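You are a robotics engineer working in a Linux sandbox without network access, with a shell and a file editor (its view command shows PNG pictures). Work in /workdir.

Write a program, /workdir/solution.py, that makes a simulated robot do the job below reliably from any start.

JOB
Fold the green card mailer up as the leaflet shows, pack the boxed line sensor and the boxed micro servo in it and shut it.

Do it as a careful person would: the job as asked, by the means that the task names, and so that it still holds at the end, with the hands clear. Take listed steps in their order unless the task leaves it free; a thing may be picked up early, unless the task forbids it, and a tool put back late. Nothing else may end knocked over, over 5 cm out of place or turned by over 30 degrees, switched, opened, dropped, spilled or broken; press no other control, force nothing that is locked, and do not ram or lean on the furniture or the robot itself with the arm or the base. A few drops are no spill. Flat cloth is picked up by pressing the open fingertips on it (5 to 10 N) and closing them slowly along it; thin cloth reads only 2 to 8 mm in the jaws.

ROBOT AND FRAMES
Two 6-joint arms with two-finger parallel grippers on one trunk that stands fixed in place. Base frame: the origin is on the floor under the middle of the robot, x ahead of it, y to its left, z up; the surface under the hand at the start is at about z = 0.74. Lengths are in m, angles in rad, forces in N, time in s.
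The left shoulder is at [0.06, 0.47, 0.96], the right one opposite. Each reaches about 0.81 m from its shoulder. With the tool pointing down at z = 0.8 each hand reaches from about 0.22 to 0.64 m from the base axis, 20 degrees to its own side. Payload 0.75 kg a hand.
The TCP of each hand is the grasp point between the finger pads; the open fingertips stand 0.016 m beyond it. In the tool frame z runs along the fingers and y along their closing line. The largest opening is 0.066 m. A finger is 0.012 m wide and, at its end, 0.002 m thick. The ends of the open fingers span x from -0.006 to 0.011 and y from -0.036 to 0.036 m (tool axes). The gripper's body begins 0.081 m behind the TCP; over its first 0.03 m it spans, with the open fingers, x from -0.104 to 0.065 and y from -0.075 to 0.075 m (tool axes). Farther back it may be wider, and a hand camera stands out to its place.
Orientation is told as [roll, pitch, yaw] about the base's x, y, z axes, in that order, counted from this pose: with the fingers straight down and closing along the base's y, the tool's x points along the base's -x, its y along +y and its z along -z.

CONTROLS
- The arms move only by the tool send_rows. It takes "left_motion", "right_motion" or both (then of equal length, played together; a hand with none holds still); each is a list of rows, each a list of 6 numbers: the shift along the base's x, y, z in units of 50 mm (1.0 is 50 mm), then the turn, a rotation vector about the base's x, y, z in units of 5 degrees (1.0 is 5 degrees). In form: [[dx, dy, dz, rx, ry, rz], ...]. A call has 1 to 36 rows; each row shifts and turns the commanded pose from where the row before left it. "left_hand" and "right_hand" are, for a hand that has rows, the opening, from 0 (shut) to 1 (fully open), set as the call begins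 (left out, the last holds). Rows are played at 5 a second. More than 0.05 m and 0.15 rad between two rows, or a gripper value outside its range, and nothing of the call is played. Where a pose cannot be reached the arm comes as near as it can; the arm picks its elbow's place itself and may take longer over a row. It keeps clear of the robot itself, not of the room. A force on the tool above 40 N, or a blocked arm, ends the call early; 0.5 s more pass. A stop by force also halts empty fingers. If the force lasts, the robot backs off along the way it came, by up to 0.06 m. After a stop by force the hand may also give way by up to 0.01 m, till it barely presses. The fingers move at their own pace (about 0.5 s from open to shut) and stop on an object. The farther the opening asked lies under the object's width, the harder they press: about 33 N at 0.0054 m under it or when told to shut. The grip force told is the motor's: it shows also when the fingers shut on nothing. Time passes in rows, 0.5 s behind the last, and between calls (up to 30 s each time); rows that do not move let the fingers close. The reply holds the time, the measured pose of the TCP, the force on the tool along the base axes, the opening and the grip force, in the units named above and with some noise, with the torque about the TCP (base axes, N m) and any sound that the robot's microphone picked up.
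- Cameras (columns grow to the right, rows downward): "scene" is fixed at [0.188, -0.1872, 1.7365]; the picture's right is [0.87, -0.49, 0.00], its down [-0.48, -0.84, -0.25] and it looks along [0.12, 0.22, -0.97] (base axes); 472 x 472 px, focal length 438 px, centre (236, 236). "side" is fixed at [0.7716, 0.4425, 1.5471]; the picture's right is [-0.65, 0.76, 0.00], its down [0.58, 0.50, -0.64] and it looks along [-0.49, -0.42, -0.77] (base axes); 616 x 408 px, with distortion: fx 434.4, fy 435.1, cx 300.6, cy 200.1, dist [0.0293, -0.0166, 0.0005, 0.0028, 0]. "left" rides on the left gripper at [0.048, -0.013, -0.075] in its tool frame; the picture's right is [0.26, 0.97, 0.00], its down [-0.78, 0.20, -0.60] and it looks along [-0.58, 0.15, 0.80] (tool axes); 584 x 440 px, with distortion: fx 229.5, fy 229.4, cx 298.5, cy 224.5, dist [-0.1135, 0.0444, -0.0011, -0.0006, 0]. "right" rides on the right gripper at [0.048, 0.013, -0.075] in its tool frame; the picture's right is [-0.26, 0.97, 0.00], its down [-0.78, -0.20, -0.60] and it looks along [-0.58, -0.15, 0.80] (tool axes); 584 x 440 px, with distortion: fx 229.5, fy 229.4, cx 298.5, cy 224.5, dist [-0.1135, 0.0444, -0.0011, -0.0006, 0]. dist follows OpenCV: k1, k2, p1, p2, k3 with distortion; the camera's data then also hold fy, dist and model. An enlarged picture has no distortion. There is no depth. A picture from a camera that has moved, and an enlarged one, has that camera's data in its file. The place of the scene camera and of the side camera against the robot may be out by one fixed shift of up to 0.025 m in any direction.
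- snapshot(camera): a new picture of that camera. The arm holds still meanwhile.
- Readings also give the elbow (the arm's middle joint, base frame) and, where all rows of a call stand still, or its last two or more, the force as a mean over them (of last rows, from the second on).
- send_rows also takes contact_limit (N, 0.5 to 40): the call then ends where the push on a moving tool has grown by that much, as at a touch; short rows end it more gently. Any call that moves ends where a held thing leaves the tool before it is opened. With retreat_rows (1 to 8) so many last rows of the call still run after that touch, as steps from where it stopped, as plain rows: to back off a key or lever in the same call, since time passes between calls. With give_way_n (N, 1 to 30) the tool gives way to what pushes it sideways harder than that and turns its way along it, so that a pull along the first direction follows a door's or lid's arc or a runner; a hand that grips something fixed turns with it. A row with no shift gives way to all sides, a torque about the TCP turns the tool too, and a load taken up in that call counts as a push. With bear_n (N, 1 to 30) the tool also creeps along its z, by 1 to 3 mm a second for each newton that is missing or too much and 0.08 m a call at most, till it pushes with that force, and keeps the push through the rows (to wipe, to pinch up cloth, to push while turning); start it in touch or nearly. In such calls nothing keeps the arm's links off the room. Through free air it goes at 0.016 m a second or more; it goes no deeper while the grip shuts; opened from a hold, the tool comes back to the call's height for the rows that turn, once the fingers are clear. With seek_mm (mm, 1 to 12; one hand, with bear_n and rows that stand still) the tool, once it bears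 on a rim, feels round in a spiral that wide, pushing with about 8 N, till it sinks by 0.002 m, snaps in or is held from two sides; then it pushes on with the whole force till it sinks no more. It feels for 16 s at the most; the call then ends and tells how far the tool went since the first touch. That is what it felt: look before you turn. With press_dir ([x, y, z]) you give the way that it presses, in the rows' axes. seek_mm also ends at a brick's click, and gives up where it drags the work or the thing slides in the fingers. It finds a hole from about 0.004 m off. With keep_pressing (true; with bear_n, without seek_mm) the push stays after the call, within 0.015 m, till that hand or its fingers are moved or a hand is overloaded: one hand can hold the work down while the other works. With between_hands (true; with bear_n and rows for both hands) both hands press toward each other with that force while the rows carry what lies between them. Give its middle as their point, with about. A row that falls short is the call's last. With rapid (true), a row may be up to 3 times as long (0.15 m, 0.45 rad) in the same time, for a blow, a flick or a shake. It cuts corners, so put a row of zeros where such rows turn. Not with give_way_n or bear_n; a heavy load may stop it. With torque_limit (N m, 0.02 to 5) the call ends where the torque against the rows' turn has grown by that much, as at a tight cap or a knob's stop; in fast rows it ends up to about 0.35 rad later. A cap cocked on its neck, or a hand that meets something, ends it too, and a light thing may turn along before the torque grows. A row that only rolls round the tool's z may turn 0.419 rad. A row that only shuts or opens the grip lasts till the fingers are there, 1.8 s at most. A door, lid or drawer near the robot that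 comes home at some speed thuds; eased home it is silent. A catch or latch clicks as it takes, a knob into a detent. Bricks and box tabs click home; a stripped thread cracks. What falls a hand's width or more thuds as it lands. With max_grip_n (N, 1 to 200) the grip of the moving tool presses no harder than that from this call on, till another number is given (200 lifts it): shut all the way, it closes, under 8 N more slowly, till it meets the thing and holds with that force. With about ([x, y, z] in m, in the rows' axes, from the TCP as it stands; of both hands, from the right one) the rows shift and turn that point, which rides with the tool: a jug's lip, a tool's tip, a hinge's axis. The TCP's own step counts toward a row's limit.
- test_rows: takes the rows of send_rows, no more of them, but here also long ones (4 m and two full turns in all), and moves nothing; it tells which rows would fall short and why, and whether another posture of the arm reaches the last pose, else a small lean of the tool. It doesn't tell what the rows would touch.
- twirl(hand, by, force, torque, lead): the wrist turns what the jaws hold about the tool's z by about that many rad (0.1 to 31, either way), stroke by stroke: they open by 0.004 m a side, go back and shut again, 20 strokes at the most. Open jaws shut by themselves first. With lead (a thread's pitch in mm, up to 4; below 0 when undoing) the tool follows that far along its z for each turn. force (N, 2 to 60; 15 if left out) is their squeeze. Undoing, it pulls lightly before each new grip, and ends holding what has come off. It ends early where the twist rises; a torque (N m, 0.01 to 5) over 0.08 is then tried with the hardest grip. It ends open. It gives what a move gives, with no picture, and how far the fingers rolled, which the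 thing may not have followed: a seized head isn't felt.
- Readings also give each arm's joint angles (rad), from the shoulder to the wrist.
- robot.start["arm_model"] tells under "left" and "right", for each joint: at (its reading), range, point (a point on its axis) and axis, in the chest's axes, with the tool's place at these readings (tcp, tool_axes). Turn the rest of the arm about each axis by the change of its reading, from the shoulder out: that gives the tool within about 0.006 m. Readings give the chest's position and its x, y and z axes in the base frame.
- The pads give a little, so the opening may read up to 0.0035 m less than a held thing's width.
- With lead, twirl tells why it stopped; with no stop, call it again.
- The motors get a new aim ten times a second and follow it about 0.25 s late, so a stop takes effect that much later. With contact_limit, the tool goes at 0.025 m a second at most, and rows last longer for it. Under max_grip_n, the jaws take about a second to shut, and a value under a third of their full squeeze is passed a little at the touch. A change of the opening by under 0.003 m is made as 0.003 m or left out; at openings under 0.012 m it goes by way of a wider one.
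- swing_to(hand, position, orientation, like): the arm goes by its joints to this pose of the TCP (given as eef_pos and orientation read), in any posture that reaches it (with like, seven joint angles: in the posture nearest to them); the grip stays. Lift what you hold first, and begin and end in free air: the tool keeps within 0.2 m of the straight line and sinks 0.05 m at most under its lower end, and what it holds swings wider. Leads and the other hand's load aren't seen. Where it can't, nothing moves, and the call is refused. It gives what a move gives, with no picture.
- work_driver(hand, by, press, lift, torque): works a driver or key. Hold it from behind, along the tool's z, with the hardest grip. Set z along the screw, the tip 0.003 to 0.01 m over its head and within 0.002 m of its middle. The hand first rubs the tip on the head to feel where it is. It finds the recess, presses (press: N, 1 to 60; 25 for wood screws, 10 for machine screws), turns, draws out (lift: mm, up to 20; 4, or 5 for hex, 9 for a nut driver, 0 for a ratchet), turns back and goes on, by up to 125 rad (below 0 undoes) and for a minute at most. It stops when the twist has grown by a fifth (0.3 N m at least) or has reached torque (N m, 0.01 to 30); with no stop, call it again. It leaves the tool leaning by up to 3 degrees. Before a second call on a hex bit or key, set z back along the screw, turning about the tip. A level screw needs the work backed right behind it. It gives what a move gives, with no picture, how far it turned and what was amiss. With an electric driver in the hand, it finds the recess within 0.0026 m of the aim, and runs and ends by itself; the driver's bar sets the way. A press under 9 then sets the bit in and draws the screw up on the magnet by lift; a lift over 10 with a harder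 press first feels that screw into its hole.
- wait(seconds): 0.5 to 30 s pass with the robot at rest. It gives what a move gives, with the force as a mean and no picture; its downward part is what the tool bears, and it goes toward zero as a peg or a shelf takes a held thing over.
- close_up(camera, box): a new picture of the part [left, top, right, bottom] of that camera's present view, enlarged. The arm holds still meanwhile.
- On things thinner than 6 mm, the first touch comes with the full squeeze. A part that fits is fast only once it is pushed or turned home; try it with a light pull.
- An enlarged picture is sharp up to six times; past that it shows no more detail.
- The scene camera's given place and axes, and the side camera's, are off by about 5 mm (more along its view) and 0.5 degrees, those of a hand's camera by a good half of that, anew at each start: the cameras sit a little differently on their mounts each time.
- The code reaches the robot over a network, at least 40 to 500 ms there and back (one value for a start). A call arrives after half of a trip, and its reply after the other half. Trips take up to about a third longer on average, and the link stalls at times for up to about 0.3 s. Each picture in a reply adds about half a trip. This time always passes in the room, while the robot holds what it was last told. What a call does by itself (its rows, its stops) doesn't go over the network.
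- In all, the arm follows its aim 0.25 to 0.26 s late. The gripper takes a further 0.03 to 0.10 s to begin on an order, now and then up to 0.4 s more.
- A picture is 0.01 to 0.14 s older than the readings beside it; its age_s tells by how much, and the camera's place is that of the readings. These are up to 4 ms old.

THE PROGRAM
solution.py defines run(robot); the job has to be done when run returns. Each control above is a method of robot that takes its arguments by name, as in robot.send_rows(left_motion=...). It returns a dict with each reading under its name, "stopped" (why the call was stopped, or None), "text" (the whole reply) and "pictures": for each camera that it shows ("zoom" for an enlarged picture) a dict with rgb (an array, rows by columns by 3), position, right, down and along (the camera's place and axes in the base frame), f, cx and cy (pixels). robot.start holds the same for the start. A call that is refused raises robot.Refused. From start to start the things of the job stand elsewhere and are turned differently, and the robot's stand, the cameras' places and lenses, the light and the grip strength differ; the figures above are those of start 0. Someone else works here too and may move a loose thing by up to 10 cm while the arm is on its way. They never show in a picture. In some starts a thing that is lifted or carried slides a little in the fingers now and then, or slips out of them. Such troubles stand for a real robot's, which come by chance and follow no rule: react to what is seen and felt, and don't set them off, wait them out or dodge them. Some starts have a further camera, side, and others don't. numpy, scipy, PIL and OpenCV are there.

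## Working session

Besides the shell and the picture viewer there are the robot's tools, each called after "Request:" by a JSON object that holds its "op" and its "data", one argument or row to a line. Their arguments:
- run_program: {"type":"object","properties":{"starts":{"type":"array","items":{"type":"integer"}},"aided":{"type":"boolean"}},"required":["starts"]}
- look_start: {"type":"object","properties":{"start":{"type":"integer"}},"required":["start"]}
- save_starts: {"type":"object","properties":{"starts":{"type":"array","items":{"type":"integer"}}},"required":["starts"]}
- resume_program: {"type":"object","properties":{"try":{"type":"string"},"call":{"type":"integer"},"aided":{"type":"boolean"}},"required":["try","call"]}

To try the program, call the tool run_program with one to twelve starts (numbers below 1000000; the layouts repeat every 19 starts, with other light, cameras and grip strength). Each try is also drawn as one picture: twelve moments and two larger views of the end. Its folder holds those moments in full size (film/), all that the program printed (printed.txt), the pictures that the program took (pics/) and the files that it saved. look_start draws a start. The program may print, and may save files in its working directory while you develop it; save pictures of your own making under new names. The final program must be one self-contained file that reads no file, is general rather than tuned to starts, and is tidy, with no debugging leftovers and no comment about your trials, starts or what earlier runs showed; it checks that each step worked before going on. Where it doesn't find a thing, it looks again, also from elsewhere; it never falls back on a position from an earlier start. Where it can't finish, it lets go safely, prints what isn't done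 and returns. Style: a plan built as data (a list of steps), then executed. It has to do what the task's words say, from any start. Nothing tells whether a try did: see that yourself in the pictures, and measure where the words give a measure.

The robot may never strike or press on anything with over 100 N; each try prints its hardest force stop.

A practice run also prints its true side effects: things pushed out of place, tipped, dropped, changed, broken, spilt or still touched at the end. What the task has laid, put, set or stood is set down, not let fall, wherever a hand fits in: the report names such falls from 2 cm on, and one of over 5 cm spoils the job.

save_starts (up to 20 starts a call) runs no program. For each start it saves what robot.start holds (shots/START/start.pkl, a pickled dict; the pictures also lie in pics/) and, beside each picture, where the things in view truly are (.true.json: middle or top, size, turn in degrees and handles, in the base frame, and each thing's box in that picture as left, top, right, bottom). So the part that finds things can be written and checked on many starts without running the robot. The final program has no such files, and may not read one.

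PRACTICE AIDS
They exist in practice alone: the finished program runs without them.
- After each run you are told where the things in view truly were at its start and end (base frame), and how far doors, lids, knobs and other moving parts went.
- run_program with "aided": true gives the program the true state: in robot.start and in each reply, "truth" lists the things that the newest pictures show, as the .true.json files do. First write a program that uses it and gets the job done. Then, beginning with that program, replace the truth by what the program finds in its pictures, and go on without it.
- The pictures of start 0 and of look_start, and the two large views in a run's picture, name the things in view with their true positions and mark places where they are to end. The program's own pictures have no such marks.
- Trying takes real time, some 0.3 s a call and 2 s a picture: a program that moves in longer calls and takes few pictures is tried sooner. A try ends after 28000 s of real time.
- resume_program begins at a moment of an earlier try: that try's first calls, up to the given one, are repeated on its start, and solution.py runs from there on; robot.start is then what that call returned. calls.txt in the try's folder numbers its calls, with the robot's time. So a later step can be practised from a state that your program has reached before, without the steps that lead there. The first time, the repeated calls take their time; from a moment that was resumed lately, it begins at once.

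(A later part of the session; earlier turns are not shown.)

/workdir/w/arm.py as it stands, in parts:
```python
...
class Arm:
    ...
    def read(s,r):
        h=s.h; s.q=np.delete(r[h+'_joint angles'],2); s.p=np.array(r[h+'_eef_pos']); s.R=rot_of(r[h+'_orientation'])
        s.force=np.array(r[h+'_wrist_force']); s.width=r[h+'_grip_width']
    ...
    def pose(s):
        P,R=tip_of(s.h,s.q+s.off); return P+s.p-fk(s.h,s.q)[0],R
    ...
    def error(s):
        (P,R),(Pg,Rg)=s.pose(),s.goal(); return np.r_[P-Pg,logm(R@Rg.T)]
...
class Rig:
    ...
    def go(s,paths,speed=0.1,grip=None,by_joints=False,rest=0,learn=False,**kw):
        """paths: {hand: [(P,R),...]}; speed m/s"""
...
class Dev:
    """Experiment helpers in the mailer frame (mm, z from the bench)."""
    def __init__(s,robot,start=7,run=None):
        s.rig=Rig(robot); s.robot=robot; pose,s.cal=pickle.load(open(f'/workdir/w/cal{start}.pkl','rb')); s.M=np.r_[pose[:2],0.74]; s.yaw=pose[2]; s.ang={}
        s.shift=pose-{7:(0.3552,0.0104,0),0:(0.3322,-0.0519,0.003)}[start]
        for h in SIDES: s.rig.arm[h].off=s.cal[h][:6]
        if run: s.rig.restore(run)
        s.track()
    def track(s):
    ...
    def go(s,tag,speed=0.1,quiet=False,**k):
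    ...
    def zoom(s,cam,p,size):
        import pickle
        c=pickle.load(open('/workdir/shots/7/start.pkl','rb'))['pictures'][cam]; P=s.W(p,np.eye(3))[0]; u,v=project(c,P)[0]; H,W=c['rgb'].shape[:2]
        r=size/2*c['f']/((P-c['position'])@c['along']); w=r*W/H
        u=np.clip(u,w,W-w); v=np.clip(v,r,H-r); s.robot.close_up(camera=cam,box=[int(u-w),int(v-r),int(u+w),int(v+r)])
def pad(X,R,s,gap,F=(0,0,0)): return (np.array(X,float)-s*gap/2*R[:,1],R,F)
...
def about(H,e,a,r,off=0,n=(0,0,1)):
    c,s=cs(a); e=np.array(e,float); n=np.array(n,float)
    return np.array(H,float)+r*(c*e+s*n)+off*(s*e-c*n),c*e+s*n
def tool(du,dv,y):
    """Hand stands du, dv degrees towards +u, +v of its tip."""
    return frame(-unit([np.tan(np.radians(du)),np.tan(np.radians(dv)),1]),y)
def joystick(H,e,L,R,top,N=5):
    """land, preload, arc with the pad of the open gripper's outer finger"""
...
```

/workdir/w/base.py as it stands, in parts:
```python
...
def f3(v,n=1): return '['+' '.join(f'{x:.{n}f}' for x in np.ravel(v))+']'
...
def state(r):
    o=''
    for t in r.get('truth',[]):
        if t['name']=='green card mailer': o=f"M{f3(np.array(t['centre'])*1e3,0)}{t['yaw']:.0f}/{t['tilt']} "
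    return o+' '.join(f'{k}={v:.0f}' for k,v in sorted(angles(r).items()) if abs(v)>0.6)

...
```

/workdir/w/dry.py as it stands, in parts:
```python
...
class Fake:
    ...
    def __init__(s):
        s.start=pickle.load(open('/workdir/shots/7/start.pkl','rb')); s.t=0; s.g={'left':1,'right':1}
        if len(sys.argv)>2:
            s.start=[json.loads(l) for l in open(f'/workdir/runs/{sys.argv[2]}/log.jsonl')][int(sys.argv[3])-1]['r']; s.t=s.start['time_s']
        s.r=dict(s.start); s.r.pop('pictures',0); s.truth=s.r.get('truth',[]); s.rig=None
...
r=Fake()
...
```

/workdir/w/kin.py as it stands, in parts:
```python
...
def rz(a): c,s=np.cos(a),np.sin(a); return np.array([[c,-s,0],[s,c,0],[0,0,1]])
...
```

View /workdir/w/m.png

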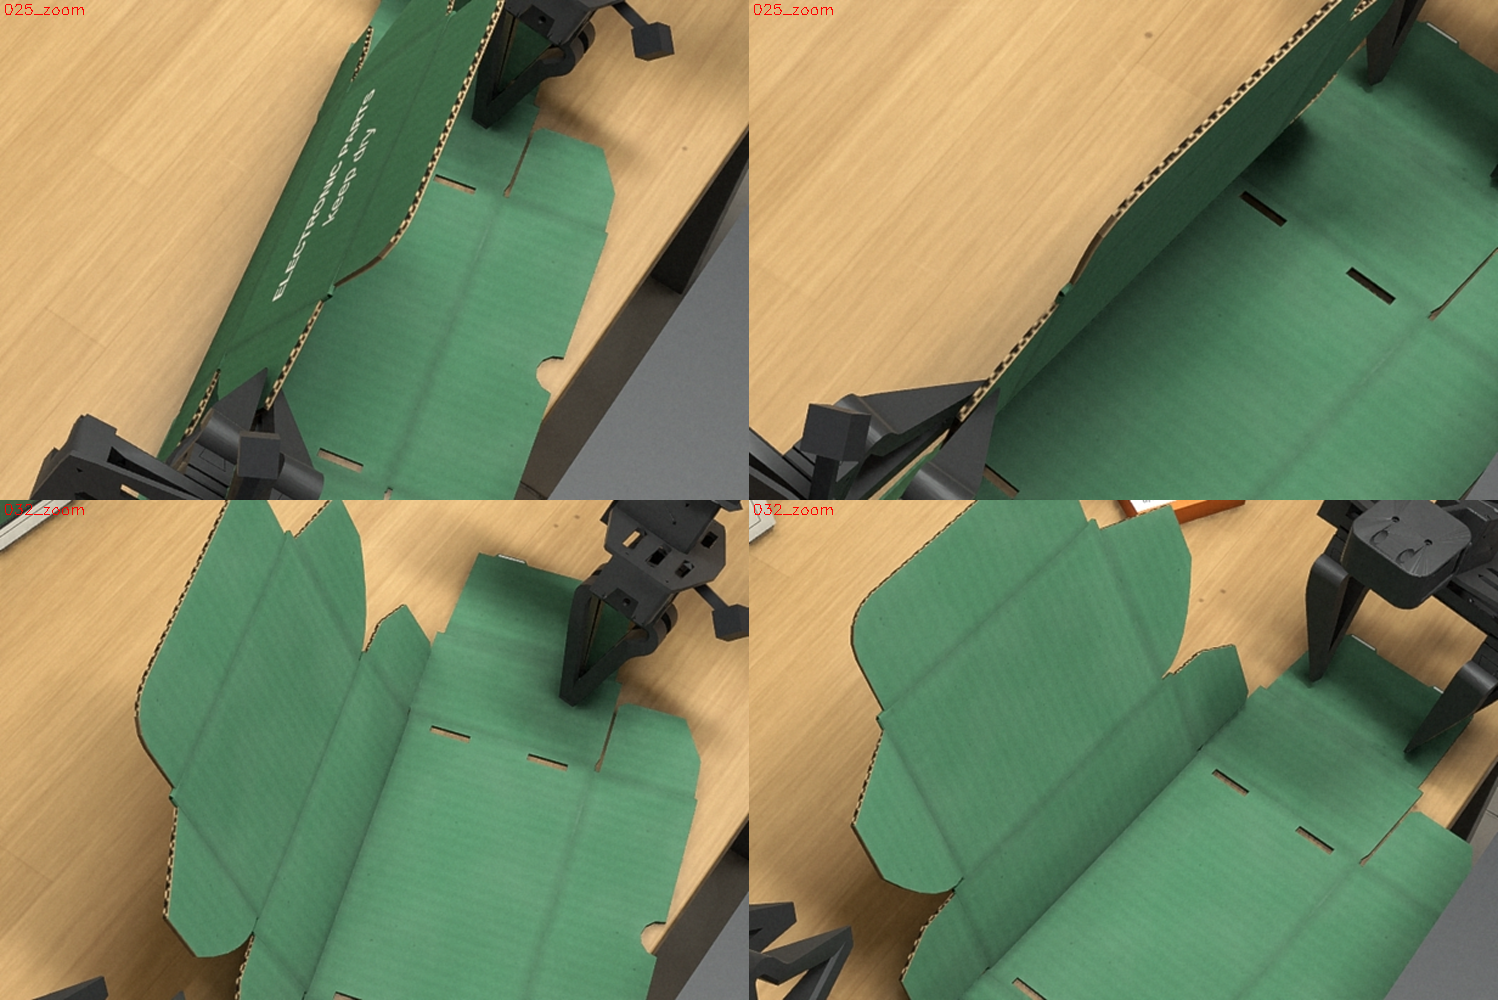

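```bash
cd /workdir
python3 - <<'EOF'
import re
s=open('/workdir/w/dry.py').read()
s=s.replace("""s.start=[json.loads(l) for l in open(f'/workdir/runs/{sys.argv[2]}/log.jsonl')][int(sys.argv[3])-1]['r']; s.t=s.start['time_s']""",
"""T={l.split()[0]:float(l.split()[1]) for l in open(f'/workdir/runs/{sys.argv[2]}/calls.txt')}[sys.argv[3]]
            s.start=[r for r in (json.loads(l)['r'] for l in open(f'/workdir/runs/{sys.argv[2]}/log.jsonl')) if r['time_s']<=T+.06][-1]; s.t=s.start['time_s']; sys.stderr.write(f'from {s.t}\\n')""")
open('/workdir/w/dry.py','w').write(s)
EOF
cat > w/e9.py <<'EOF'
def run(robot):
    d=Dev(robot)
    Rr=tool(-10,-20,(0,1,0)); Rl=tool(-10,20,(0,1,0))
    def both(tag,sp,du,z,F=0,**k): return d.go(tag,sp,L=[((du,125,z),Rl,(0,0,-F))],R=[((du,-125,z),Rr,(0,0,-F))],**k)
    both('to',0.2,0,60,by_joints=True,grip={'right':0,'left':0},learn=True,quiet=True)
    both('near',0.1,0,12,learn=True,rest=1)
    both('touch',0.03,0,4,5,rest=1)
    both('drag',0.05,35,4,5,rest=1)
    both('up',0.05,0,30)
    Rh=tool(12,-32,(0,1,0)); Rl=tool(-8,22,(1,0,0)); H=(-54,35,1.5); e=(-1,0,0)
    land,load,arc=joystick(H,e,59.4,Rl,80)
    d.go('to',0.2,L=[(land[0][0]+[0,0,15],Rl)],R=[((42,5,25),Rh)],by_joints=True,grip={'left':1},learn=True,quiet=True)
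    d.go('near',L=land[:1],R=[((42,5,11),Rh)],learn=True,rest=1)
    d.zoom('scene',(-90,30,0),0.12)
    d.go('land',0.03,L=land[1:],R=[((42,5,4),Rh),((42,5,4),Rh,(0,0,-18))],rest=1)
    d.go('load',0.02,L=load,rest=1)
    d.go('arc',0.04,L=arc[:2]); d.go('arc',0.05,L=arc[2:])
    d.go('off',0.1,L=[pad((-90,35,70),Rl,-1,66.6),((-80,35,70),Rl)],R=[((42,5,7),Rh),((42,5,40),Rh)])
    w=d.ang.get('front',0) if 'Fake' not in str(robot) else 36
    if w<25: return
    Rl=tool(-25,25,(0,1,0))
    def push(a,r=45,off=4): return about(H,e,a,r,off)[0],Rl
    d.go('to',0.1,L=[((-125,35,60),Rl),((-118,35,20),Rl)],R=[((42,5,11),Rh)],grip={'left':0},learn=True)
    d.go('land',0.05,R=[((42,5,4),Rh),((42,5,4),Rh,(0,0,-15))],rest=1)
    d.go('p',0.06,L=[push(45,64,4),push(60,54,4),push(75,48)])
    for a in(90,100,110,120,135,150):
        if not d.go(f'p{a}',0.04,L=[push(a)],rest=1): return
    d.zoom('side',(-40,30,20),0.15)
EOF
cat w/base.py w/kin.py w/model.py w/arm.py w/e9.py > solution.py; sed -i 's/^        s.track()$/        s.track()/' w/arm.py; V=-v python3 w/dry.py solution.py
```

```text
sim time 38to n=6  l[0.82 0.37 2.02 0.23 0.37 0.57] r[0.84 0.41 1.94 0.21 0.44 0.58]
near n=4  l[0.82 0.49 2.03 0.37 0.24 0.42] r[0.84 0.53 1.95 0.32 0.32 0.47]
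touch n=3  l[0.82 0.52 2.03 0.40 0.22 0.39] r[0.84 0.55 1.95 0.34 0.30 0.44]
drag n=5  l[0.76 0.57 1.92 0.37 0.29 0.36] r[0.78 0.60 1.84 0.33 0.37 0.40]
up n=5  l[0.82 0.45 2.03 0.31 0.29 0.49] r[0.84 0.49 1.95 0.27 0.36 0.52]
to n=13  l[1.12 0.51 1.94 0.11 0.27 -0.55] r[0.80 0.92 1.19 0.64 0.90 0.45]
near n=2  l[1.12 0.54 1.94 0.13 0.23 -0.58] r[0.80 0.95 1.18 0.65 0.88 0.43]
land n=9  l[1.12 0.56 1.94 0.15 0.21 -0.59] r[0.80 0.96 1.18 0.66 0.87 0.42]
load n=3  l[1.11 0.56 1.93 0.15 0.22 -0.60]
arc n=3  l[1.11 0.51 1.93 0.12 0.27 -0.58]
arc n=7  l[1.01 0.48 1.81 0.14 0.43 -0.67]
off n=8  l[1.11 0.41 1.91 0.06 0.39 -0.51] r[0.80 0.89 1.19 0.62 0.92 0.47]
to n=17 plate=-28.28 q4=0.21 l[1.33 0.50 2.09 -1.51 0.24 2.63] r[0.80 0.95 1.18 0.65 0.88 0.43]
land n=7  r[0.80 0.96 1.18 0.66 0.87 0.42]
p n=6 plate=-22.68 l[1.21 0.45 2.03 -1.14 0.20 2.15]
p90 n=3  l[1.18 0.46 2.01 -1.10 0.19 2.08]
p100 n=2  l[1.16 0.47 2.00 -1.06 0.19 2.03]
p110 n=2 q4=0.22 l[1.14 0.48 1.98 -1.03 0.18 1.98]
p120 n=2 q4=0.21 l[1.12 0.49 1.97 -1.02 0.17 1.95]
p135 n=3 q4=0.20 l[1.10 0.52 1.95 -1.02 0.15 1.94]
p150 n=3 q4=0.18 l[1.08 0.55 1.93 -1.05 0.14 1.96]
```

```bash
cd /workdir && cat > w/e9.py <<'EOF'
def run(robot):
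    d=Dev(robot)
    Rr=tool(-5,-10,(0,1,0)); Rl=tool(-5,10,(0,1,0))
    def both(tag,sp,du,z,F=0,**k): return d.go(tag,sp,L=[((du,125,z),Rl,(0,0,-F))],R=[((du,-125,z),Rr,(0,0,-F))],**k)
    both('to',0.2,0,60,by_joints=True,grip={'right':0,'left':0},learn=True,quiet=True)
    both('near',0.1,0,12,learn=True,rest=1)
    both('touch',0.03,0,4,5,rest=1)
    both('drag',0.05,35,4,5,rest=1)
    both('up',0.05,0,30)
    Rh=tool(12,-32,(0,1,0)); Rl=tool(-8,14,(1,0,0)); H=(-54,45,1.5); e=(-1,0,0)
    land,load,arc=joystick(H,e,59.4,Rl,60)
    d.go('to',0.2,L=[(land[0][0]+[0,0,15],Rl)],R=[((42,5,25),Rh)],by_joints=True,grip={'left':1},learn=True,quiet=True)
    d.go('near',L=land[:1],R=[((42,5,11),Rh)],learn=True,rest=1)
    d.zoom('scene',(-90,30,0),0.12)
    d.go('land',0.03,L=land[1:],R=[((42,5,4),Rh),((42,5,4),Rh,(0,0,-18))],rest=1)
    d.go('load',0.02,L=load,rest=1)
    d.go('arc',0.04,L=arc[:2]); d.go('arc',0.05,L=arc[2:])
    w=d.ang.get('front',0) if 'Fake' not in str(robot) else 36
    if w<25: return
    def push(a,r=45,off=1.5): return pad(about(H,e,a,r,off)[0],Rl,-1,66.6)
    d.go('p',0.06,L=[push(70,55),push(80,48)])
    for a in(90,100,110,120,135,150):
        if not d.go(f'p{a}',0.04,L=[push(a)],rest=1): return
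    d.zoom('side',(-40,30,20),0.15)
EOF
cat w/base.py w/kin.py w/model.py w/arm.py w/e9.py > solution.py; V=-v python3 w/dry.py solution.py
```

```text
sim time 28to n=6  l[0.85 0.43 1.86 0.01 0.63 0.82] r[0.87 0.48 1.77 0.02 0.72 0.80]
near n=4  l[0.85 0.54 1.87 0.03 0.51 0.80] r[0.87 0.59 1.78 0.04 0.60 0.79]
touch n=3  l[0.85 0.56 1.87 0.03 0.49 0.80] r[0.87 0.60 1.78 0.04 0.58 0.78]
drag n=5  l[0.79 0.62 1.76 0.04 0.55 0.73] r[0.81 0.66 1.67 0.05 0.64 0.72]
up n=5  l[0.85 0.50 1.87 0.02 0.55 0.81] r[0.87 0.54 1.78 0.03 0.64 0.79]
to n=13  l[1.14 0.52 1.86 -0.11 0.44 -0.34] r[0.80 0.92 1.19 0.64 0.90 0.45]
near n=2  l[1.14 0.56 1.87 -0.11 0.41 -0.34] r[0.80 0.95 1.18 0.65 0.88 0.43]
land n=9  l[1.14 0.57 1.87 -0.12 0.39 -0.34] r[0.80 0.96 1.18 0.66 0.87 0.42]
load n=3  l[1.14 0.58 1.86 -0.11 0.39 -0.35]
arc n=3  l[1.13 0.53 1.85 -0.10 0.45 -0.36]
arc n=5  l[1.08 0.49 1.79 -0.07 0.55 -0.44]
p n=3  l[1.03 0.52 1.74 -0.05 0.57 -0.50]
p90 n=3  l[1.02 0.54 1.72 -0.05 0.57 -0.52]
p100 n=2  l[1.00 0.55 1.70 -0.04 0.58 -0.54]
p110 n=2  l[0.99 0.56 1.68 -0.03 0.59 -0.56]
p120 n=2  l[0.98 0.58 1.66 -0.03 0.59 -0.57]
p135 n=3  l[0.96 0.61 1.63 -0.02 0.59 -0.60]
p150 n=3  l[0.95 0.64 1.61 -0.01 0.58 -0.61]
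```

Request:
{"op": "run_program", "data": {
  "starts": [7],
  "aided": true
}}

```text
start 7: the program ran to its end; ended at 20 s after 12 calls; force stops 0; side effects: post box is still touched; picture: runs/018_start7/film.png
truly, at the start (base frame, m): green card mailer middle [0.355, 0.01, 0.741], turned -90.0 degrees; boxed line sensor middle [0.456, -0.285, 0.748], turned -122.0 degrees; green card mailer inside top [0.359, 0.01, 0.743], turned -90.0 degrees; boxed micro servo middle [0.414, 0.328, 0.748], turned -103.0 degrees; green card mailer left outer wall middle [0.355, 0.133, 0.741], turned to -0.0 degrees (shut 90.0, open 0.0); green card mailer left wall top middle [0.355, 0.166, 0.741], turned to 0.0 degrees (shut 90.0, open 0.0); green card mailer left front ear middle [0.273, 0.124, 0.741], turned to -0.0 degrees (shut 90.0, open 0.0); green card mailer left inner wall middle [0.355, 0.199, 0.741], turned to 0.0 degrees (shut 90.0, open 0.0); green card mailer left back ear middle [0.437, 0.124, 0.741], turned to 0.0 degrees (shut 90.0, open 0.0); green card mailer right wall top middle [0.355, -0.145, 0.741], turned to 0.0 degrees (shut 90.0, open 0.0); green card mailer right outer wall middle [0.355, -0.113, 0.741], turned to -0.0 degrees (shut 90.0, open 0.0); green card mailer right inner wall middle [0.355, -0.178, 0.741], turned to 0.0 degrees (shut 90.0, open 0.0); green card mailer right front ear middle [0.273, -0.103, 0.741], turned to -0.0 degrees (shut 90.0, open 0.0); green card mailer front wall middle [0.272, 0.01, 0.741], turned to 0.0 degrees (shut 90.0, open 0.0); green card mailer right back ear middle [0.438, -0.103, 0.741], turned to 0.0 degrees (shut 90.0, open 0.0); green card mailer back wall middle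 [0.439, 0.01, 0.741], turned to -0.0 degrees (shut 90.0, open 0.0)
truly, at the end (base frame, m): green card mailer middle [0.383, 0.011, 0.741], turned -91.0 degrees; boxed line sensor middle [0.456, -0.285, 0.748], turned -122.0 degrees; green card mailer inside top [0.387, 0.011, 0.743], turned -91.0 degrees; boxed micro servo middle [0.414, 0.328, 0.748], turned -103.0 degrees; green card mailer back wall middle [0.467, 0.009, 0.742], turned to 0.1 degrees (shut 90.0, open 0.0); green card mailer front wall middle [0.3, 0.013, 0.742], turned to 0.1 degrees (shut 90.0, open 0.0); green card mailer left front ear middle [0.304, 0.126, 0.742], turned to 0.1 degrees (shut 90.0, open 0.0); green card mailer left outer wall middle [0.386, 0.134, 0.742], turned to 0.3 degrees (shut 90.0, open 0.0); green card mailer right back ear middle [0.463, -0.105, 0.742], turned to 0.1 degrees (shut 90.0, open 0.0); green card mailer lid middle [0.549, 0.007, 0.742], turned to -0.0 degrees (shut 90.0, open 0.0); green card mailer left back ear middle [0.468, 0.122, 0.742], turned to 0.2 degrees (shut 90.0, open 0.0); green card mailer right outer wall middle [0.38, -0.112, 0.742], turned to 0.1 degrees (shut 90.0, open 0.0); green card mailer left wall top middle [0.387, 0.166, 0.742], turned to 0.8 degrees (shut 90.0, open 0.0); green card mailer left inner wall middle [0.388, 0.199, 0.743], turned to -0.0 degrees (shut 90.0, open 0.0); green card mailer right lid wing middle [0.547, -0.097, 0.742], turned to 0.0 degrees (shut 90.0, open 0.0); green card mailer right wall top middle [0.38, -0.145, 0.742], turned to 0.4 degrees (shut 90.0, open 0.0)
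truly, parts that move: green card mailer left outer wall turns from 90 (shut) to 0 (open) degrees: -0 at the start, -0 to 0.3 on the way, 0.3 at the end; green card mailer left wall top turns from 90 (shut) to 0 (open) degrees: 0 at the start, 0 to 0.9 on the way, 0.8 at the end; green card mailer left front ear turns from 90 (shut) to 0 (open) degrees: -0 at the start, -0 to 0.1 on the way, 0.1 at the end; green card mailer left inner wall turns from 90 (shut) to 0 (open) degrees: 0 at the start, 0 to 0 on the way, -0 at the end; green card mailer left back ear turns from 90 (shut) to 0 (open) degrees: 0 at the start, 0 to 0.2 on the way, 0.2 at the end; green card mailer right wall top turns from 90 (shut) to 0 (open) degrees: 0 at the start, 0 to 0.4 on the way, 0.4 at the end; green card mailer right outer wall turns from 90 (shut) to 0 (open) degrees: -0 at the start, -0 to 0.1 on the way, 0.1 at the end; green card mailer right inner wall turns from 90 (shut) to 0 (open) degrees: 0 at the start, 0 to 0 on the way, 0 at the end
near l[0.9 125.4 10.8]e[1 0 -1]F[-1 -1 1] r[0.5 -126.0 10.9]e[1 -1 -1]F[-1 -0 0] M[355 10 741]-90/0 
touch l[-1.1 128.2 2.6]e[-1 3 -1]F[-4 3 13] r[-1.4 -128.2 3.5]e[-1 -3 -1]F[-0 -1 6] M[355 10 741]-90/0 
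drag l[27.3 124.3 2.8]e[-8 -1 -1]F[-9 5 13] r[29.4 -124.0 3.1]e[-6 1 -1]F[-7 -5 12] M[381 10 741]-90/0 Ltop=1
up l[0.9 125.5 28.2]e[1 1 -2]F[4 -3 -3] r[1.0 -123.9 28.2]e[1 1 -2]F[3 2 -2] M[381 10 742]-90/0 Ltop=1
near l[-82.6 45.5 10.5]e[1 -1 -1]F[0 0 2] r[44.3 6.1 12.0]e[2 1 1]F[-1 -1 1] M[381 10 742]-90/0 Ltop=1
land l[-83.4 47.6 4.3]e[0 2 -0]F[0 3 12] r[43.2 4.8 4.3]e[1 -0 0]F[1 0 21] M[381 10 741]-90/0 Ltop=1
load l[-76.2 48.2 4.6]e[4 2 0]F[-10 3 7] M[383 11 741]-91/0 Ltop=1
arc l[-55.1 58.0 23.1]e[22 12 -2]F[-1 1 -2] M[383 11 741]-91/0 Ltop=1
arc l[-43.9 54.6 51.3]e[8 9 -5]F[-0 0 -1] M[383 11 741]-91/0 Ltop=1
```

```bash
cd /workdir && cat runs/018_start7/calls.txt && cat > w/e10.py <<'EOF'
def run(robot):
    d=Dev(robot,run='018_start7'); H=(-54,45,1.5); e=(-1,0,0)
    for lat,out,N in((0,8,5),(0,8,9),(0,20,5),(14,8,5),(0,8,2.5)):
        Rl=tool(-out,lat,(1,0,0)); land,load,arc=joystick(H,e,59.4,Rl,60,N)
        d.go('to',0.1,L=[(land[0][0]+[0,0,10],Rl)],learn=True,quiet=True)
        d.go('near',L=land[:1],learn=True,rest=1,quiet=True)
        o=f'{lat} {out} {N}:'
        def tell():
            a=d.rig.arm['left']; P,R=a.pose(); p=rz(-d.yaw)@(P-0.0333*R[:,1]-d.M)*1e3
            return f" {f3(p[[0,2]])}F{f3(a.force[[0,2]],0)}a{d.ang.get('front',0):.1f}"
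        d.go('land',0.03,L=land[1:],rest=1,quiet=True); o+=tell()
        d.go('load',0.02,L=load,rest=1,quiet=True); o+=tell()
        for a in(4,8,13):
            P,dd=about(H,e,a,59.4,1.2); d.go('arc',0.02,L=[pad(P,Rl,-1,66.6,-N*dd)],quiet=True); o+=tell()
        print(o,state(d.rig.last)[:18])
        d.go('off',0.1,L=[pad(P+[-10,0,10],Rl,-1,66.6)],quiet=True)
EOF
cat w/base.py w/kin.py w/model.py w/arm.py w/e10.py > solution.py; python3 w/dry.py solution.py 018_start7 12
```

```text
1 1.9 s send_rows
2 3.4 s send_rows
3 4.8 s send_rows
4 6.5 s send_rows
5 8.0 s send_rows
6 11.3 s send_rows
7 12.5 s send_rows
8 12.7 s close_up
9 15.4 s send_rows
10 16.8 s send_rows
11 18.2 s send_rows
12 20.0 s send_rows
sim time 66from 20.0
```

Request:
{"op": "resume_program", "data": {
  "try": "018_start7",
  "call": 12,
  "aided": true
}}

```text
start 7: the program ran to its end; ended at 71 s after 40 calls; force stops 0; side effects: post box is still touched; picture: runs/019_start7/film.png
truly, at the start (base frame, m): green card mailer middle [0.355, 0.01, 0.741], turned -90.0 degrees; boxed line sensor middle [0.456, -0.285, 0.748], turned -122.0 degrees; green card mailer inside top [0.359, 0.01, 0.743], turned -90.0 degrees; boxed micro servo middle [0.414, 0.328, 0.748], turned -103.0 degrees; green card mailer left outer wall middle [0.355, 0.133, 0.741], turned to -0.0 degrees (shut 90.0, open 0.0); green card mailer left wall top middle [0.355, 0.166, 0.741], turned to 0.0 degrees (shut 90.0, open 0.0); green card mailer left front ear middle [0.273, 0.124, 0.741], turned to -0.0 degrees (shut 90.0, open 0.0); green card mailer left inner wall middle [0.355, 0.199, 0.741], turned to 0.0 degrees (shut 90.0, open 0.0); green card mailer left back ear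 middle [0.437, 0.124, 0.741], turned to 0.0 degrees (shut 90.0, open 0.0); green card mailer right wall top middle [0.355, -0.145, 0.741], turned to 0.0 degrees (shut 90.0, open 0.0); green card mailer right outer wall middle [0.355, -0.113, 0.741], turned to -0.0 degrees (shut 90.0, open 0.0); green card mailer right inner wall middle [0.355, -0.178, 0.741], turned to 0.0 degrees (shut 90.0, open 0.0); green card mailer right front ear middle [0.273, -0.103, 0.741], turned to -0.0 degrees (shut 90.0, open 0.0); green card mailer front wall middle [0.272, 0.01, 0.741], turned to 0.0 degrees (shut 90.0, open 0.0); green card mailer right back ear middle [0.438, -0.103, 0.741], turned to 0.0 degrees (shut 90.0, open 0.0); green card mailer back wall middle [0.439, 0.01, 0.741], turned to -0.0 degrees (shut 90.0, open 0.0)
truly, at the end (base frame, m): green card mailer middle [0.402, 0.011, 0.741], turned -100.0 degrees; boxed line sensor middle [0.456, -0.285, 0.748], turned -122.0 degrees; green card mailer inside top [0.406, 0.01, 0.743], turned -100.0 degrees; boxed micro servo middle [0.414, 0.328, 0.748], turned -103.0 degrees; green card mailer back wall middle [0.484, -0.004, 0.742], turned to 0.1 degrees (shut 90.0, open 0.0); green card mailer front wall middle [0.32, 0.026, 0.742], turned to 0.7 degrees (shut 90.0, open 0.0); green card mailer left front ear middle [0.342, 0.138, 0.742], turned to 0.0 degrees (shut 90.0, open 0.0); green card mailer right back ear middle [0.462, -0.115, 0.742], turned to 0.1 degrees (shut 90.0, open 0.0); green card mailer lid middle [0.564, -0.019, 0.742], turned to -0.1 degrees (shut 90.0, open 0.0); green card mailer right outer wall middle [0.379, -0.11, 0.742], turned to 0.3 degrees (shut 90.0, open 0.0); green card mailer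 left back ear middle [0.503, 0.108, 0.742], turned to 0.4 degrees (shut 90.0, open 0.0); green card mailer left outer wall middle [0.424, 0.132, 0.742], turned to 0.1 degrees (shut 90.0, open 0.0); green card mailer left wall top middle [0.43, 0.165, 0.742], turned to 0.2 degrees (shut 90.0, open 0.0); green card mailer right wall top middle [0.373, -0.142, 0.742], turned to 0.1 degrees (shut 90.0, open 0.0); green card mailer right lid wing middle [0.546, -0.121, 0.742], turned to 0.0 degrees (shut 90.0, open 0.0); green card mailer right front ear middle [0.3, -0.086, 0.742], turned to 0.1 degrees (shut 90.0, open 0.0)
truly, parts that move: green card mailer left outer wall turns from 90 (shut) to 0 (open) degrees: -0 at the start, -0 to 0.7 on the way, 0.1 at the end; green card mailer left wall top turns from 90 (shut) to 0 (open) degrees: 0 at the start, 0 to 0.9 on the way, 0.2 at the end; green card mailer left front ear turns from 90 (shut) to 0 (open) degrees: -0 at the start, -0 to 0.1 on the way, 0 at the end; green card mailer left inner wall turns from 90 (shut) to 0 (open) degrees: 0 at the start, -0.1 to 0 on the way, -0.1 at the end; green card mailer left back ear turns from 90 (shut) to 0 (open) degrees: 0 at the start, 0 to 0.4 on the way, 0.4 at the end; green card mailer right wall top turns from 90 (shut) to 0 (open) degrees: 0 at the start, 0 to 0.4 on the way, 0.1 at the end; green card mailer right outer wall turns from 90 (shut) to 0 (open) degrees: -0 at the start, -0 to 0.9 on the way, 0.3 at the end; green card mailer right inner wall turns from 90 (shut) to 0 (open) degrees: 0 at the start, 0 to 0 on the way, 0 at the end
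0 8 5: [-116.0 -1.2]F[0 6]a0.1 [-112.1 -0.8]F[-10 7]a0.1 [-113.3 0.6]F[-6 -4]a1.2 [-112.7 4.4]F[-7 -4]a3.2 [-112.4 9.5]F[-5 -4]a4.0 M[385 12 744]-92/2
0 8 9: [-113.6 -1.1]F[-2 7]a0.5 [-112.5 -0.8]F[-16 8]a0.5 [-112.8 -0.4]F[-10 -3]a0.7 [-112.9 2.5]F[-11 -3]a3.4 [-113.1 6.2]F[-11 -4]a6.1 M[402 11 742]-100/
0 20 5: [-118.7 -0.2]F[-4 14]a0.1 [-113.1 -0.3]F[-11 8]a0.0 [-113.0 -0.2]F[-8 -3]a0.1 [-112.9 2.7]F[-8 -3]a2.7 [-112.5 7.0]F[-7 -4]a5.9 M[402 11 742]-100/
14 8 5: [-116.5 0.4]F[-2 12]a0.2 [-112.5 0.7]F[-11 9]a0.2 [-112.2 0.8]F[-9 -3]a0.2 [-92.4 10.8]F[-1 -3]a-0.0 [-92.1 13.9]F[-1 -2]a-0.0 M[402 11 741]-100/
0 8 2.5: [-118.3 -0.9]F[-2 6]a-0.0 [-112.8 -0.6]F[-5 5]a-0.0 [-112.8 1.1]F[-3 -3]a1.7 [-112.6 4.0]F[-2 -4]a4.3 [-102.8 12.6]F[-0 -3]a0.7 M[402 11 741]-100/
```

```bash
cd /workdir
cat > w/e11.py <<'EOF'
def run(robot):
    d=Dev(robot,run='019_start7'); H=(-54,42,1.5); e=(-1,0,0); N=5.5
    Rh=tool(12,-32,(0,1,0)); Rp=tool(0,-35,(-1,0,0))
    Rl=tool(-14,0,(1,0,0)); land,load,arc=joystick(H,e,59.4,Rl,60,N); pv=-28
    d.go('up',0.1,R=[((42,5,7),Rh),((42,-20,40),Rh)],quiet=True)
    d.go('to',0.15,L=[(land[0][0]+[0,0,10],Rl)],R=[((5,pv,35),Rp)],grip={'right':1},by_joints=True,learn=True,quiet=True)
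    d.go('near',L=land[:1],R=[((5,pv,14),Rp)],learn=True,rest=1)
    d.zoom('scene',(-90,30,0),0.12)
    d.go('land',0.03,L=land[1:],R=[((5,pv,6),Rp),((5,pv,6),Rp,(0,0,-18))],rest=1)
    d.go('load',0.02,L=load,rest=1)
    d.go('arc',0.03,L=arc[:2]); d.go('arc',0.05,L=arc[2:])
    w=d.ang.get('front',0) if 'Fake' not in str(robot) else 36
    if w<25: return
    Rl=tool(-14,15,(1,0,0))
    def push(a,r=45,off=1.5): return pad(about(H,e,a,r,off)[0],Rl,-1,66.6)
    d.go('p',0.06,L=[push(70,55),push(80,48)])
    for a in(90,100,110,120,130,140):
        if not d.go(f'p{a}',0.04,L=[push(a)],rest=1): return
    d.zoom('side',(-40,30,20),0.15)
EOF
cat w/base.py w/kin.py w/model.py w/arm.py w/e11.py > solution.py; tail -1 runs/019_start7/calls.txt; V=-v python3 w/dry.py solution.py 019_start7 $(tail -1 runs/019_start7/calls.txt | cut -d' ' -f1)
```

```text
52 70.6 s send_rows
sim time 94from 70.6
up n=9  r[0.72 0.86 1.24 0.63 0.85 0.53]
to n=15  l[1.11 0.62 1.66 -0.37 0.69 -0.39] r[0.82 0.70 1.59 0.76 0.46 -1.25]
near n=3  l[1.11 0.65 1.66 -0.37 0.67 -0.38] r[0.82 0.75 1.59 0.83 0.44 -1.33]
land n=9  l[1.11 0.66 1.66 -0.38 0.66 -0.37] r[0.82 0.77 1.58 0.86 0.43 -1.36]
load n=3  l[1.11 0.66 1.65 -0.38 0.66 -0.38]
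arc n=4  l[1.10 0.63 1.64 -0.36 0.71 -0.41]
arc n=5 hands=10.39 l[1.06 0.61 1.55 -0.32 0.81 -0.50]
p n=4 hands=15.98 l[0.94 0.56 1.68 -0.02 0.52 -0.78]
p90 n=3 hands=7.76 l[0.92 0.58 1.65 -0.02 0.53 -0.79]
p100 n=2 hands=2.57 l[0.91 0.60 1.62 -0.01 0.55 -0.81]
p110 n=2 hands=3.41 l[0.90 0.62 1.59 -0.00 0.56 -0.82]
p120 n=2 hands=6.29 l[0.89 0.64 1.56 0.00 0.56 -0.84]
p130 n=2 hands=4.57 l[0.88 0.66 1.53 0.01 0.57 -0.85]
p140 n=2 hands=4.12 l[0.88 0.68 1.51 0.01 0.57 -0.86]
```

```bash
cd /workdir && sed -i 's/H=(-54,42,1.5)/H=(-54,56,1.5)/; s/pv=-28/pv=-36/; s/Rl=tool(-14,15,(1,0,0))/Rl=tool(-12,22,(1,0,0))/' w/e11.py && cat w/base.py w/kin.py w/model.py w/arm.py w/e11.py > solution.py; V=-v python3 w/dry.py solution.py 019_start7 52
```

```text
sim time 94from 70.6
up n=9  r[0.72 0.86 1.24 0.63 0.85 0.53]
to n=15  l[1.09 0.60 1.71 -0.37 0.66 -0.40] r[0.81 0.69 1.62 0.79 0.46 -1.29]
near n=3  l[1.09 0.62 1.72 -0.38 0.64 -0.39] r[0.81 0.73 1.62 0.87 0.43 -1.37]
land n=9  l[1.09 0.63 1.72 -0.39 0.62 -0.38] r[0.81 0.75 1.62 0.89 0.42 -1.40]
load n=3  l[1.09 0.64 1.71 -0.38 0.63 -0.39]
arc n=4  l[1.08 0.60 1.70 -0.36 0.68 -0.42]
arc n=5  l[1.04 0.58 1.60 -0.33 0.78 -0.51]
p n=5  l[0.85 0.53 1.77 0.30 0.45 -1.11]
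p90 n=3  l[0.84 0.55 1.74 0.30 0.46 -1.12]
p100 n=2  l[0.83 0.57 1.71 0.30 0.48 -1.13]
p110 n=2 hands=17.69 l[0.82 0.59 1.68 0.30 0.49 -1.14]
p120 n=2 hands=14.86 l[0.81 0.61 1.65 0.30 0.50 -1.14]
p130 n=2 hands=11.66 l[0.80 0.63 1.62 0.30 0.50 -1.15]
p140 n=2 hands=11.37 l[0.80 0.65 1.60 0.31 0.50 -1.16]
```

Request:
{"op": "resume_program", "data": {
  "try": "019_start7",
  "call": 52,
  "aided": true
}}

```text
start 7: the program ran to its end; ended at 86 s after 8 calls; force stops 0; side effects: post box is still touched; picture: runs/020_start7/film.png
truly, at the start (base frame, m): green card mailer middle [0.355, 0.01, 0.741], turned -90.0 degrees; boxed line sensor middle [0.456, -0.285, 0.748], turned -122.0 degrees; green card mailer inside top [0.359, 0.01, 0.743], turned -90.0 degrees; boxed micro servo middle [0.414, 0.328, 0.748], turned -103.0 degrees; green card mailer left outer wall middle [0.355, 0.133, 0.741], turned to -0.0 degrees (shut 90.0, open 0.0); green card mailer left wall top middle [0.355, 0.166, 0.741], turned to 0.0 degrees (shut 90.0, open 0.0); green card mailer left front ear middle [0.273, 0.124, 0.741], turned to -0.0 degrees (shut 90.0, open 0.0); green card mailer left inner wall middle [0.355, 0.199, 0.741], turned to 0.0 degrees (shut 90.0, open 0.0); green card mailer left back ear middle [0.437, 0.124, 0.741], turned to 0.0 degrees (shut 90.0, open 0.0); green card mailer right wall top middle [0.355, -0.145, 0.741], turned to 0.0 degrees (shut 90.0, open 0.0); green card mailer right outer wall middle [0.355, -0.113, 0.741], turned to -0.0 degrees (shut 90.0, open 0.0); green card mailer right inner wall middle [0.355, -0.178, 0.741], turned to 0.0 degrees (shut 90.0, open 0.0); green card mailer right front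 ear middle [0.273, -0.103, 0.741], turned to -0.0 degrees (shut 90.0, open 0.0); green card mailer front wall middle [0.272, 0.01, 0.741], turned to 0.0 degrees (shut 90.0, open 0.0); green card mailer right back ear middle [0.438, -0.103, 0.741], turned to 0.0 degrees (shut 90.0, open 0.0); green card mailer back wall middle [0.439, 0.01, 0.741], turned to -0.0 degrees (shut 90.0, open 0.0)
truly, at the end (base frame, m): green card mailer middle [0.405, 0.012, 0.741], turned -102.0 degrees; boxed line sensor middle [0.456, -0.285, 0.748], turned -122.0 degrees; green card mailer inside top [0.409, 0.011, 0.743], turned -102.0 degrees; boxed micro servo middle [0.414, 0.328, 0.748], turned -103.0 degrees; green card mailer right outer wall middle [0.379, -0.109, 0.742], turned to 0.0 degrees (shut 90.0, open 0.0); green card mailer back wall middle [0.487, -0.006, 0.741], turned to 0.0 degrees (shut 90.0, open 0.0); green card mailer left front ear middle [0.349, 0.14, 0.742], turned to 0.1 degrees (shut 90.0, open 0.0); green card mailer front wall middle [0.323, 0.029, 0.742], turned to 0.0 degrees (shut 90.0, open 0.0); green card mailer right back ear middle [0.461, -0.117, 0.742], turned to 0.1 degrees (shut 90.0, open 0.0); green card mailer left outer wall middle [0.431, 0.132, 0.742], turned to 0.0 degrees (shut 90.0, open 0.0); green card mailer right front ear middle [0.3, -0.082, 0.742], turned to 0.1 degrees (shut 90.0, open 0.0); green card mailer right wall top middle [0.372, -0.141, 0.742], turned to 0.1 degrees (shut 90.0, open 0.0); green card mailer left wall top middle [0.438, 0.164, 0.742], turned to 0.2 degrees (shut 90.0, open 0.0); green card mailer right inner wall middle [0.365, -0.172, 0.742], turned to -0.1 degrees (shut 90.0, open 0.0); green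 card mailer left inner wall middle [0.445, 0.195, 0.742], turned to -0.1 degrees (shut 90.0, open 0.0); green card mailer left back ear middle [0.509, 0.105, 0.742], turned to 0.3 degrees (shut 90.0, open 0.0)
truly, parts that move: green card mailer left outer wall turns from 90 (shut) to 0 (open) degrees: -0 at the start, -0 to 0.7 on the way, 0 at the end; green card mailer left wall top turns from 90 (shut) to 0 (open) degrees: 0 at the start, 0 to 0.8 on the way, 0.2 at the end; green card mailer left front ear turns from 90 (shut) to 0 (open) degrees: -0 at the start, -0 to 0.1 on the way, 0.1 at the end; green card mailer left inner wall turns from 90 (shut) to 0 (open) degrees: 0 at the start, -0.1 to 0 on the way, -0.1 at the end; green card mailer left back ear turns from 90 (shut) to 0 (open) degrees: 0 at the start, 0 to 0.4 on the way, 0.3 at the end; green card mailer right wall top turns from 90 (shut) to 0 (open) degrees: 0 at the start, 0 to 0.4 on the way, 0.1 at the end; green card mailer right outer wall turns from 90 (shut) to 0 (open) degrees: -0 at the start, -0 to 0.9 on the way, 0 at the end; green card mailer right inner wall turns from 90 (shut) to 0 (open) degrees: 0 at the start, -0.1 to 0 on the way, -0.1 at the end
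near l[-83.4 56.8 17.8]e[1 1 3]F[-1 -1 3] r[4.6 -34.8 16.3]e[-0 1 2]F[-0 0 2] M[402 11 742]-100/0 front=1
land l[-85.5 58.5 7.6]e[-1 3 -0]F[1 2 6] r[5.4 -36.0 5.9]e[0 0 -0]F[-0 -4 22] M[402 11 741]-100/0 front=1
load l[-80.0 58.5 7.9]e[1 2 -0]F[-10 4 7] M[402 11 741]-100/0 
arc l[-75.6 61.9 19.1]e[2 6 -10]F[-6 0 -6] M[404 12 742]-102/0 front=12
arc l[-46.0 64.2 56.9]e[6 8 -3]F[-3 3 0] M[405 12 741]-102/0
```

```bash
cd /workdir && tail -3 runs/020_start7/calls.txt && cat > w/e12.py <<'EOF'
def run(robot):
    d=Dev(robot,run='020_start7'); H=(-54,35,1.5); e=(-1,0,0)
    for out,N in((12,8),(22,6)):
        Rl=tool(-out,0,(1,0,0)); land,load,arc=joystick(H,e,59.4,Rl,60,N)
        d.go('to',0.1,L=[(land[0][0]+[0,0,40],Rl),(land[0][0]+[0,0,10],Rl)],learn=True,quiet=True)
        d.go('near',L=land[:1],learn=True,rest=1,quiet=True)
        def tell(tag):
            a=d.rig.arm['left']; P,R=a.pose(); p=rz(-d.yaw)@(P-0.0333*R[:,1]-d.M)*1e3-H
            print(tag,f"r{np.hypot(p[0],p[2]):.1f} th{np.degrees(np.arctan2(p[2],-p[0])):.1f} e{f3(a.error()[:3]*1e3,0)} F{f3(a.force)} a{d.ang.get('front',0):.1f}",state(d.rig.last)[:21])
        d.go('land',0.03,L=land[1:],rest=1,quiet=True); tell('land')
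        d.go('load',0.02,L=load,rest=1,quiet=True); tell('load')
        for a in(8,13,18,23,28,34,40):
            P,dd=about(H,e,a,59.4,1.2); d.go('arc',0.02,L=[pad(P,Rl,-1,66.6,-N*dd)],quiet=True); tell(a)
            if a>15 and d.ang.get('front',0)<5 and 'Fake' not in str(robot): break
        else:
            if 'Fake' not in str(robot): return
EOF
cat w/base.py w/kin.py w/model.py w/arm.py w/e12.py > solution.py; python3 w/dry.py solution.py 020_start7 $(tail -1 runs/020_start7/calls.txt | cut -d' ' -f1)
```

```text
58 82.7 s send_rows
59 84.3 s send_rows
60 86.0 s send_rows
sim time 112from 86.0
land n=3 hands=19.90 l[1.09 0.68 1.62 -0.32 0.68 -0.48]
load n=4 hands=16.98 l[1.09 0.68 1.61 -0.31 0.69 -0.48]
arc n=3 hands=17.73 l[1.09 0.67 1.61 -0.31 0.70 -0.49]
arc n=2 hands=17.59 l[1.08 0.64 1.60 -0.30 0.74 -0.51]
arc n=2 hands=14.81 l[1.08 0.64 1.59 -0.30 0.76 -0.52]
arc n=2 hands=13.20 l[1.07 0.63 1.57 -0.29 0.77 -0.53]
arc n=2 hands=13.29 l[1.07 0.63 1.56 -0.29 0.79 -0.54]
```

Request:
{"op": "resume_program", "data": {
  "try": "020_start7",
  "call": 60,
  "aided": true
}}

```text
start 7: the program ran to its end; ended at 107 s after 15 calls; force stops 0; side effects: post box is still touched; picture: runs/021_start7/film.png
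truly, at the start (base frame, m): green card mailer middle [0.355, 0.01, 0.741], turned -90.0 degrees; boxed line sensor middle [0.456, -0.285, 0.748], turned -122.0 degrees; green card mailer inside top [0.359, 0.01, 0.743], turned -90.0 degrees; boxed micro servo middle [0.414, 0.328, 0.748], turned -103.0 degrees; green card mailer left outer wall middle [0.355, 0.133, 0.741], turned to -0.0 degrees (shut 90.0, open 0.0); green card mailer left wall top middle [0.355, 0.166, 0.741], turned to 0.0 degrees (shut 90.0, open 0.0); green card mailer left front ear middle [0.273, 0.124, 0.741], turned to -0.0 degrees (shut 90.0, open 0.0); green card mailer left inner wall middle [0.355, 0.199, 0.741], turned to 0.0 degrees (shut 90.0, open 0.0); green card mailer left back ear middle [0.437, 0.124, 0.741], turned to 0.0 degrees (shut 90.0, open 0.0); green card mailer right wall top middle [0.355, -0.145, 0.741], turned to 0.0 degrees (shut 90.0, open 0.0); green card mailer right outer wall middle [0.355, -0.113, 0.741], turned to -0.0 degrees (shut 90.0, open 0.0); green card mailer right inner wall middle [0.355, -0.178, 0.741], turned to 0.0 degrees (shut 90.0, open 0.0); green card mailer right front ear middle [0.273, -0.103, 0.741], turned to -0.0 degrees (shut 90.0, open 0.0); green card mailer front wall middle [0.272, 0.01, 0.741], turned to 0.0 degrees (shut 90.0, open 0.0); green card mailer right back ear middle [0.438, -0.103, 0.741], turned to 0.0 degrees (shut 90.0, open 0.0); green card mailer back wall middle [0.439, 0.01, 0.741], turned to -0.0 degrees (shut 90.0, open 0.0)
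truly, at the end (base frame, m): green card mailer middle [0.417, 0.01, 0.741], turned -109.0 degrees; boxed line sensor middle [0.456, -0.285, 0.748], turned -122.0 degrees; green card mailer inside top [0.421, 0.008, 0.743], turned -109.0 degrees; boxed micro servo middle [0.414, 0.328, 0.748], turned -103.0 degrees; green card mailer front wall middle [0.339, 0.036, 0.741], turned to 0.0 degrees (shut 90.0, open 0.0); green card mailer right outer wall middle [0.378, -0.107, 0.742], turned to 0.2 degrees (shut 90.0, open 0.0); green card mailer left front ear middle [0.376, 0.144, 0.742], turned to 0.2 degrees (shut 90.0, open 0.0); green card mailer back wall middle [0.497, -0.017, 0.741], turned to 0.0 degrees (shut 90.0, open 0.0); green card mailer right back ear middle [0.459, -0.124, 0.742], turned to 0.1 degrees (shut 90.0, open 0.0); green card mailer right front ear middle [0.303, -0.071, 0.742], turned to 0.3 degrees (shut 90.0, open 0.0); green card mailer right wall top middle [0.367, -0.138, 0.742], turned to 0.1 degrees (shut 90.0, open 0.0); green card mailer left outer wall middle [0.457, 0.126, 0.742], turned to 0.3 degrees (shut 90.0, open 0.0); green card mailer left wall top middle [0.468, 0.157, 0.742], turned to 0.2 degrees (shut 90.0, open 0.0); green card mailer right inner wall middle [0.357, -0.168, 0.742], turned to -0.1 degrees (shut 90.0, open 0.0); green card mailer left inner wall middle [0.478, 0.188, 0.742], turned to -0.1 degrees (shut 90.0, open 0.0); green card mailer lid middle [0.574, -0.044, 0.742], turned to 0.0 degrees (shut 90.0, open 0.0)
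truly, parts that move: green card mailer left outer wall turns from 90 (shut) to 0 (open) degrees: -0 at the start, -0 to 0.3 on the way, 0.3 at the end; green card mailer left wall top turns from 90 (shut) to 0 (open) degrees: 0 at the start, 0 to 0.2 on the way, 0.2 at the end; green card mailer left front ear turns from 90 (shut) to 0 (open) degrees: -0 at the start, -0 to 0.3 on the way, 0.2 at the end; green card mailer left inner wall turns from 90 (shut) to 0 (open) degrees: 0 at the start, -0.1 to 0 on the way, -0.1 at the end; green card mailer left back ear turns from 90 (shut) to 0 (open) degrees: 0 at the start, 0 to 0.4 on the way, 0.3 at the end; green card mailer right wall top turns from 90 (shut) to 0 (open) degrees: 0 at the start, 0 to 0.1 on the way, 0.1 at the end; green card mailer right outer wall turns from 90 (shut) to 0 (open) degrees: -0 at the start, -0 to 0.4 on the way, 0.2 at the end; green card mailer right inner wall turns from 90 (shut) to 0 (open) degrees: 0 at the start, -0.1 to 0 on the way, -0.1 at the end
land r66.0 th-2.0 e[-3 3 -1] F[-3.3 6.4 10.2] a0.0 M[405 12 741]-102/0 
load r58.2 th-1.8 e[3 2 -0] F[-14.9 9.0 8.3] a0.0 M[405 11 741]-103/0 
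8 r59.2 th1.4 e[9 5 -6] F[-7.5 2.2 -3.5] a3.2 M[411 10 741]-105/0 f
13 r58.5 th5.1 e[6 6 -7] F[-7.8 2.1 -2.7] a6.7 M[414 10 741]-107/0 f
18 r39.1 th26.2 e[29 12 1] F[-0.3 0.2 -2.2] a0.2 M[416 10 741]-108/0 
land r63.2 th-1.8 e[-0 2 -0] F[-0.8 4.5 9.2] a0.2 M[416 10 741]-108/0 
load r57.9 th-1.5 e[2 1 -0] F[-10.5 7.7 6.6] a0.1 M[416 10 741]-108/0 
8 r58.5 th1.1 e[2 1 -6] F[-7.4 3.2 -4.7] a2.6 M[417 10 741]-108/0 f
13 r58.4 th5.3 e[1 2 -7] F[-7.7 2.3 -4.2] a6.9 M[417 10 741]-108/0 f
18 r58.5 th8.2 e[0 2 -9] F[-7.9 1.9 -4.5] a9.7 M[417 10 741]-109/0 f
23 r45.4 th29.3 e[18 6 0] F[-0.1 0.0 -2.2] a0.0 M[417 10 741]-109/0
```

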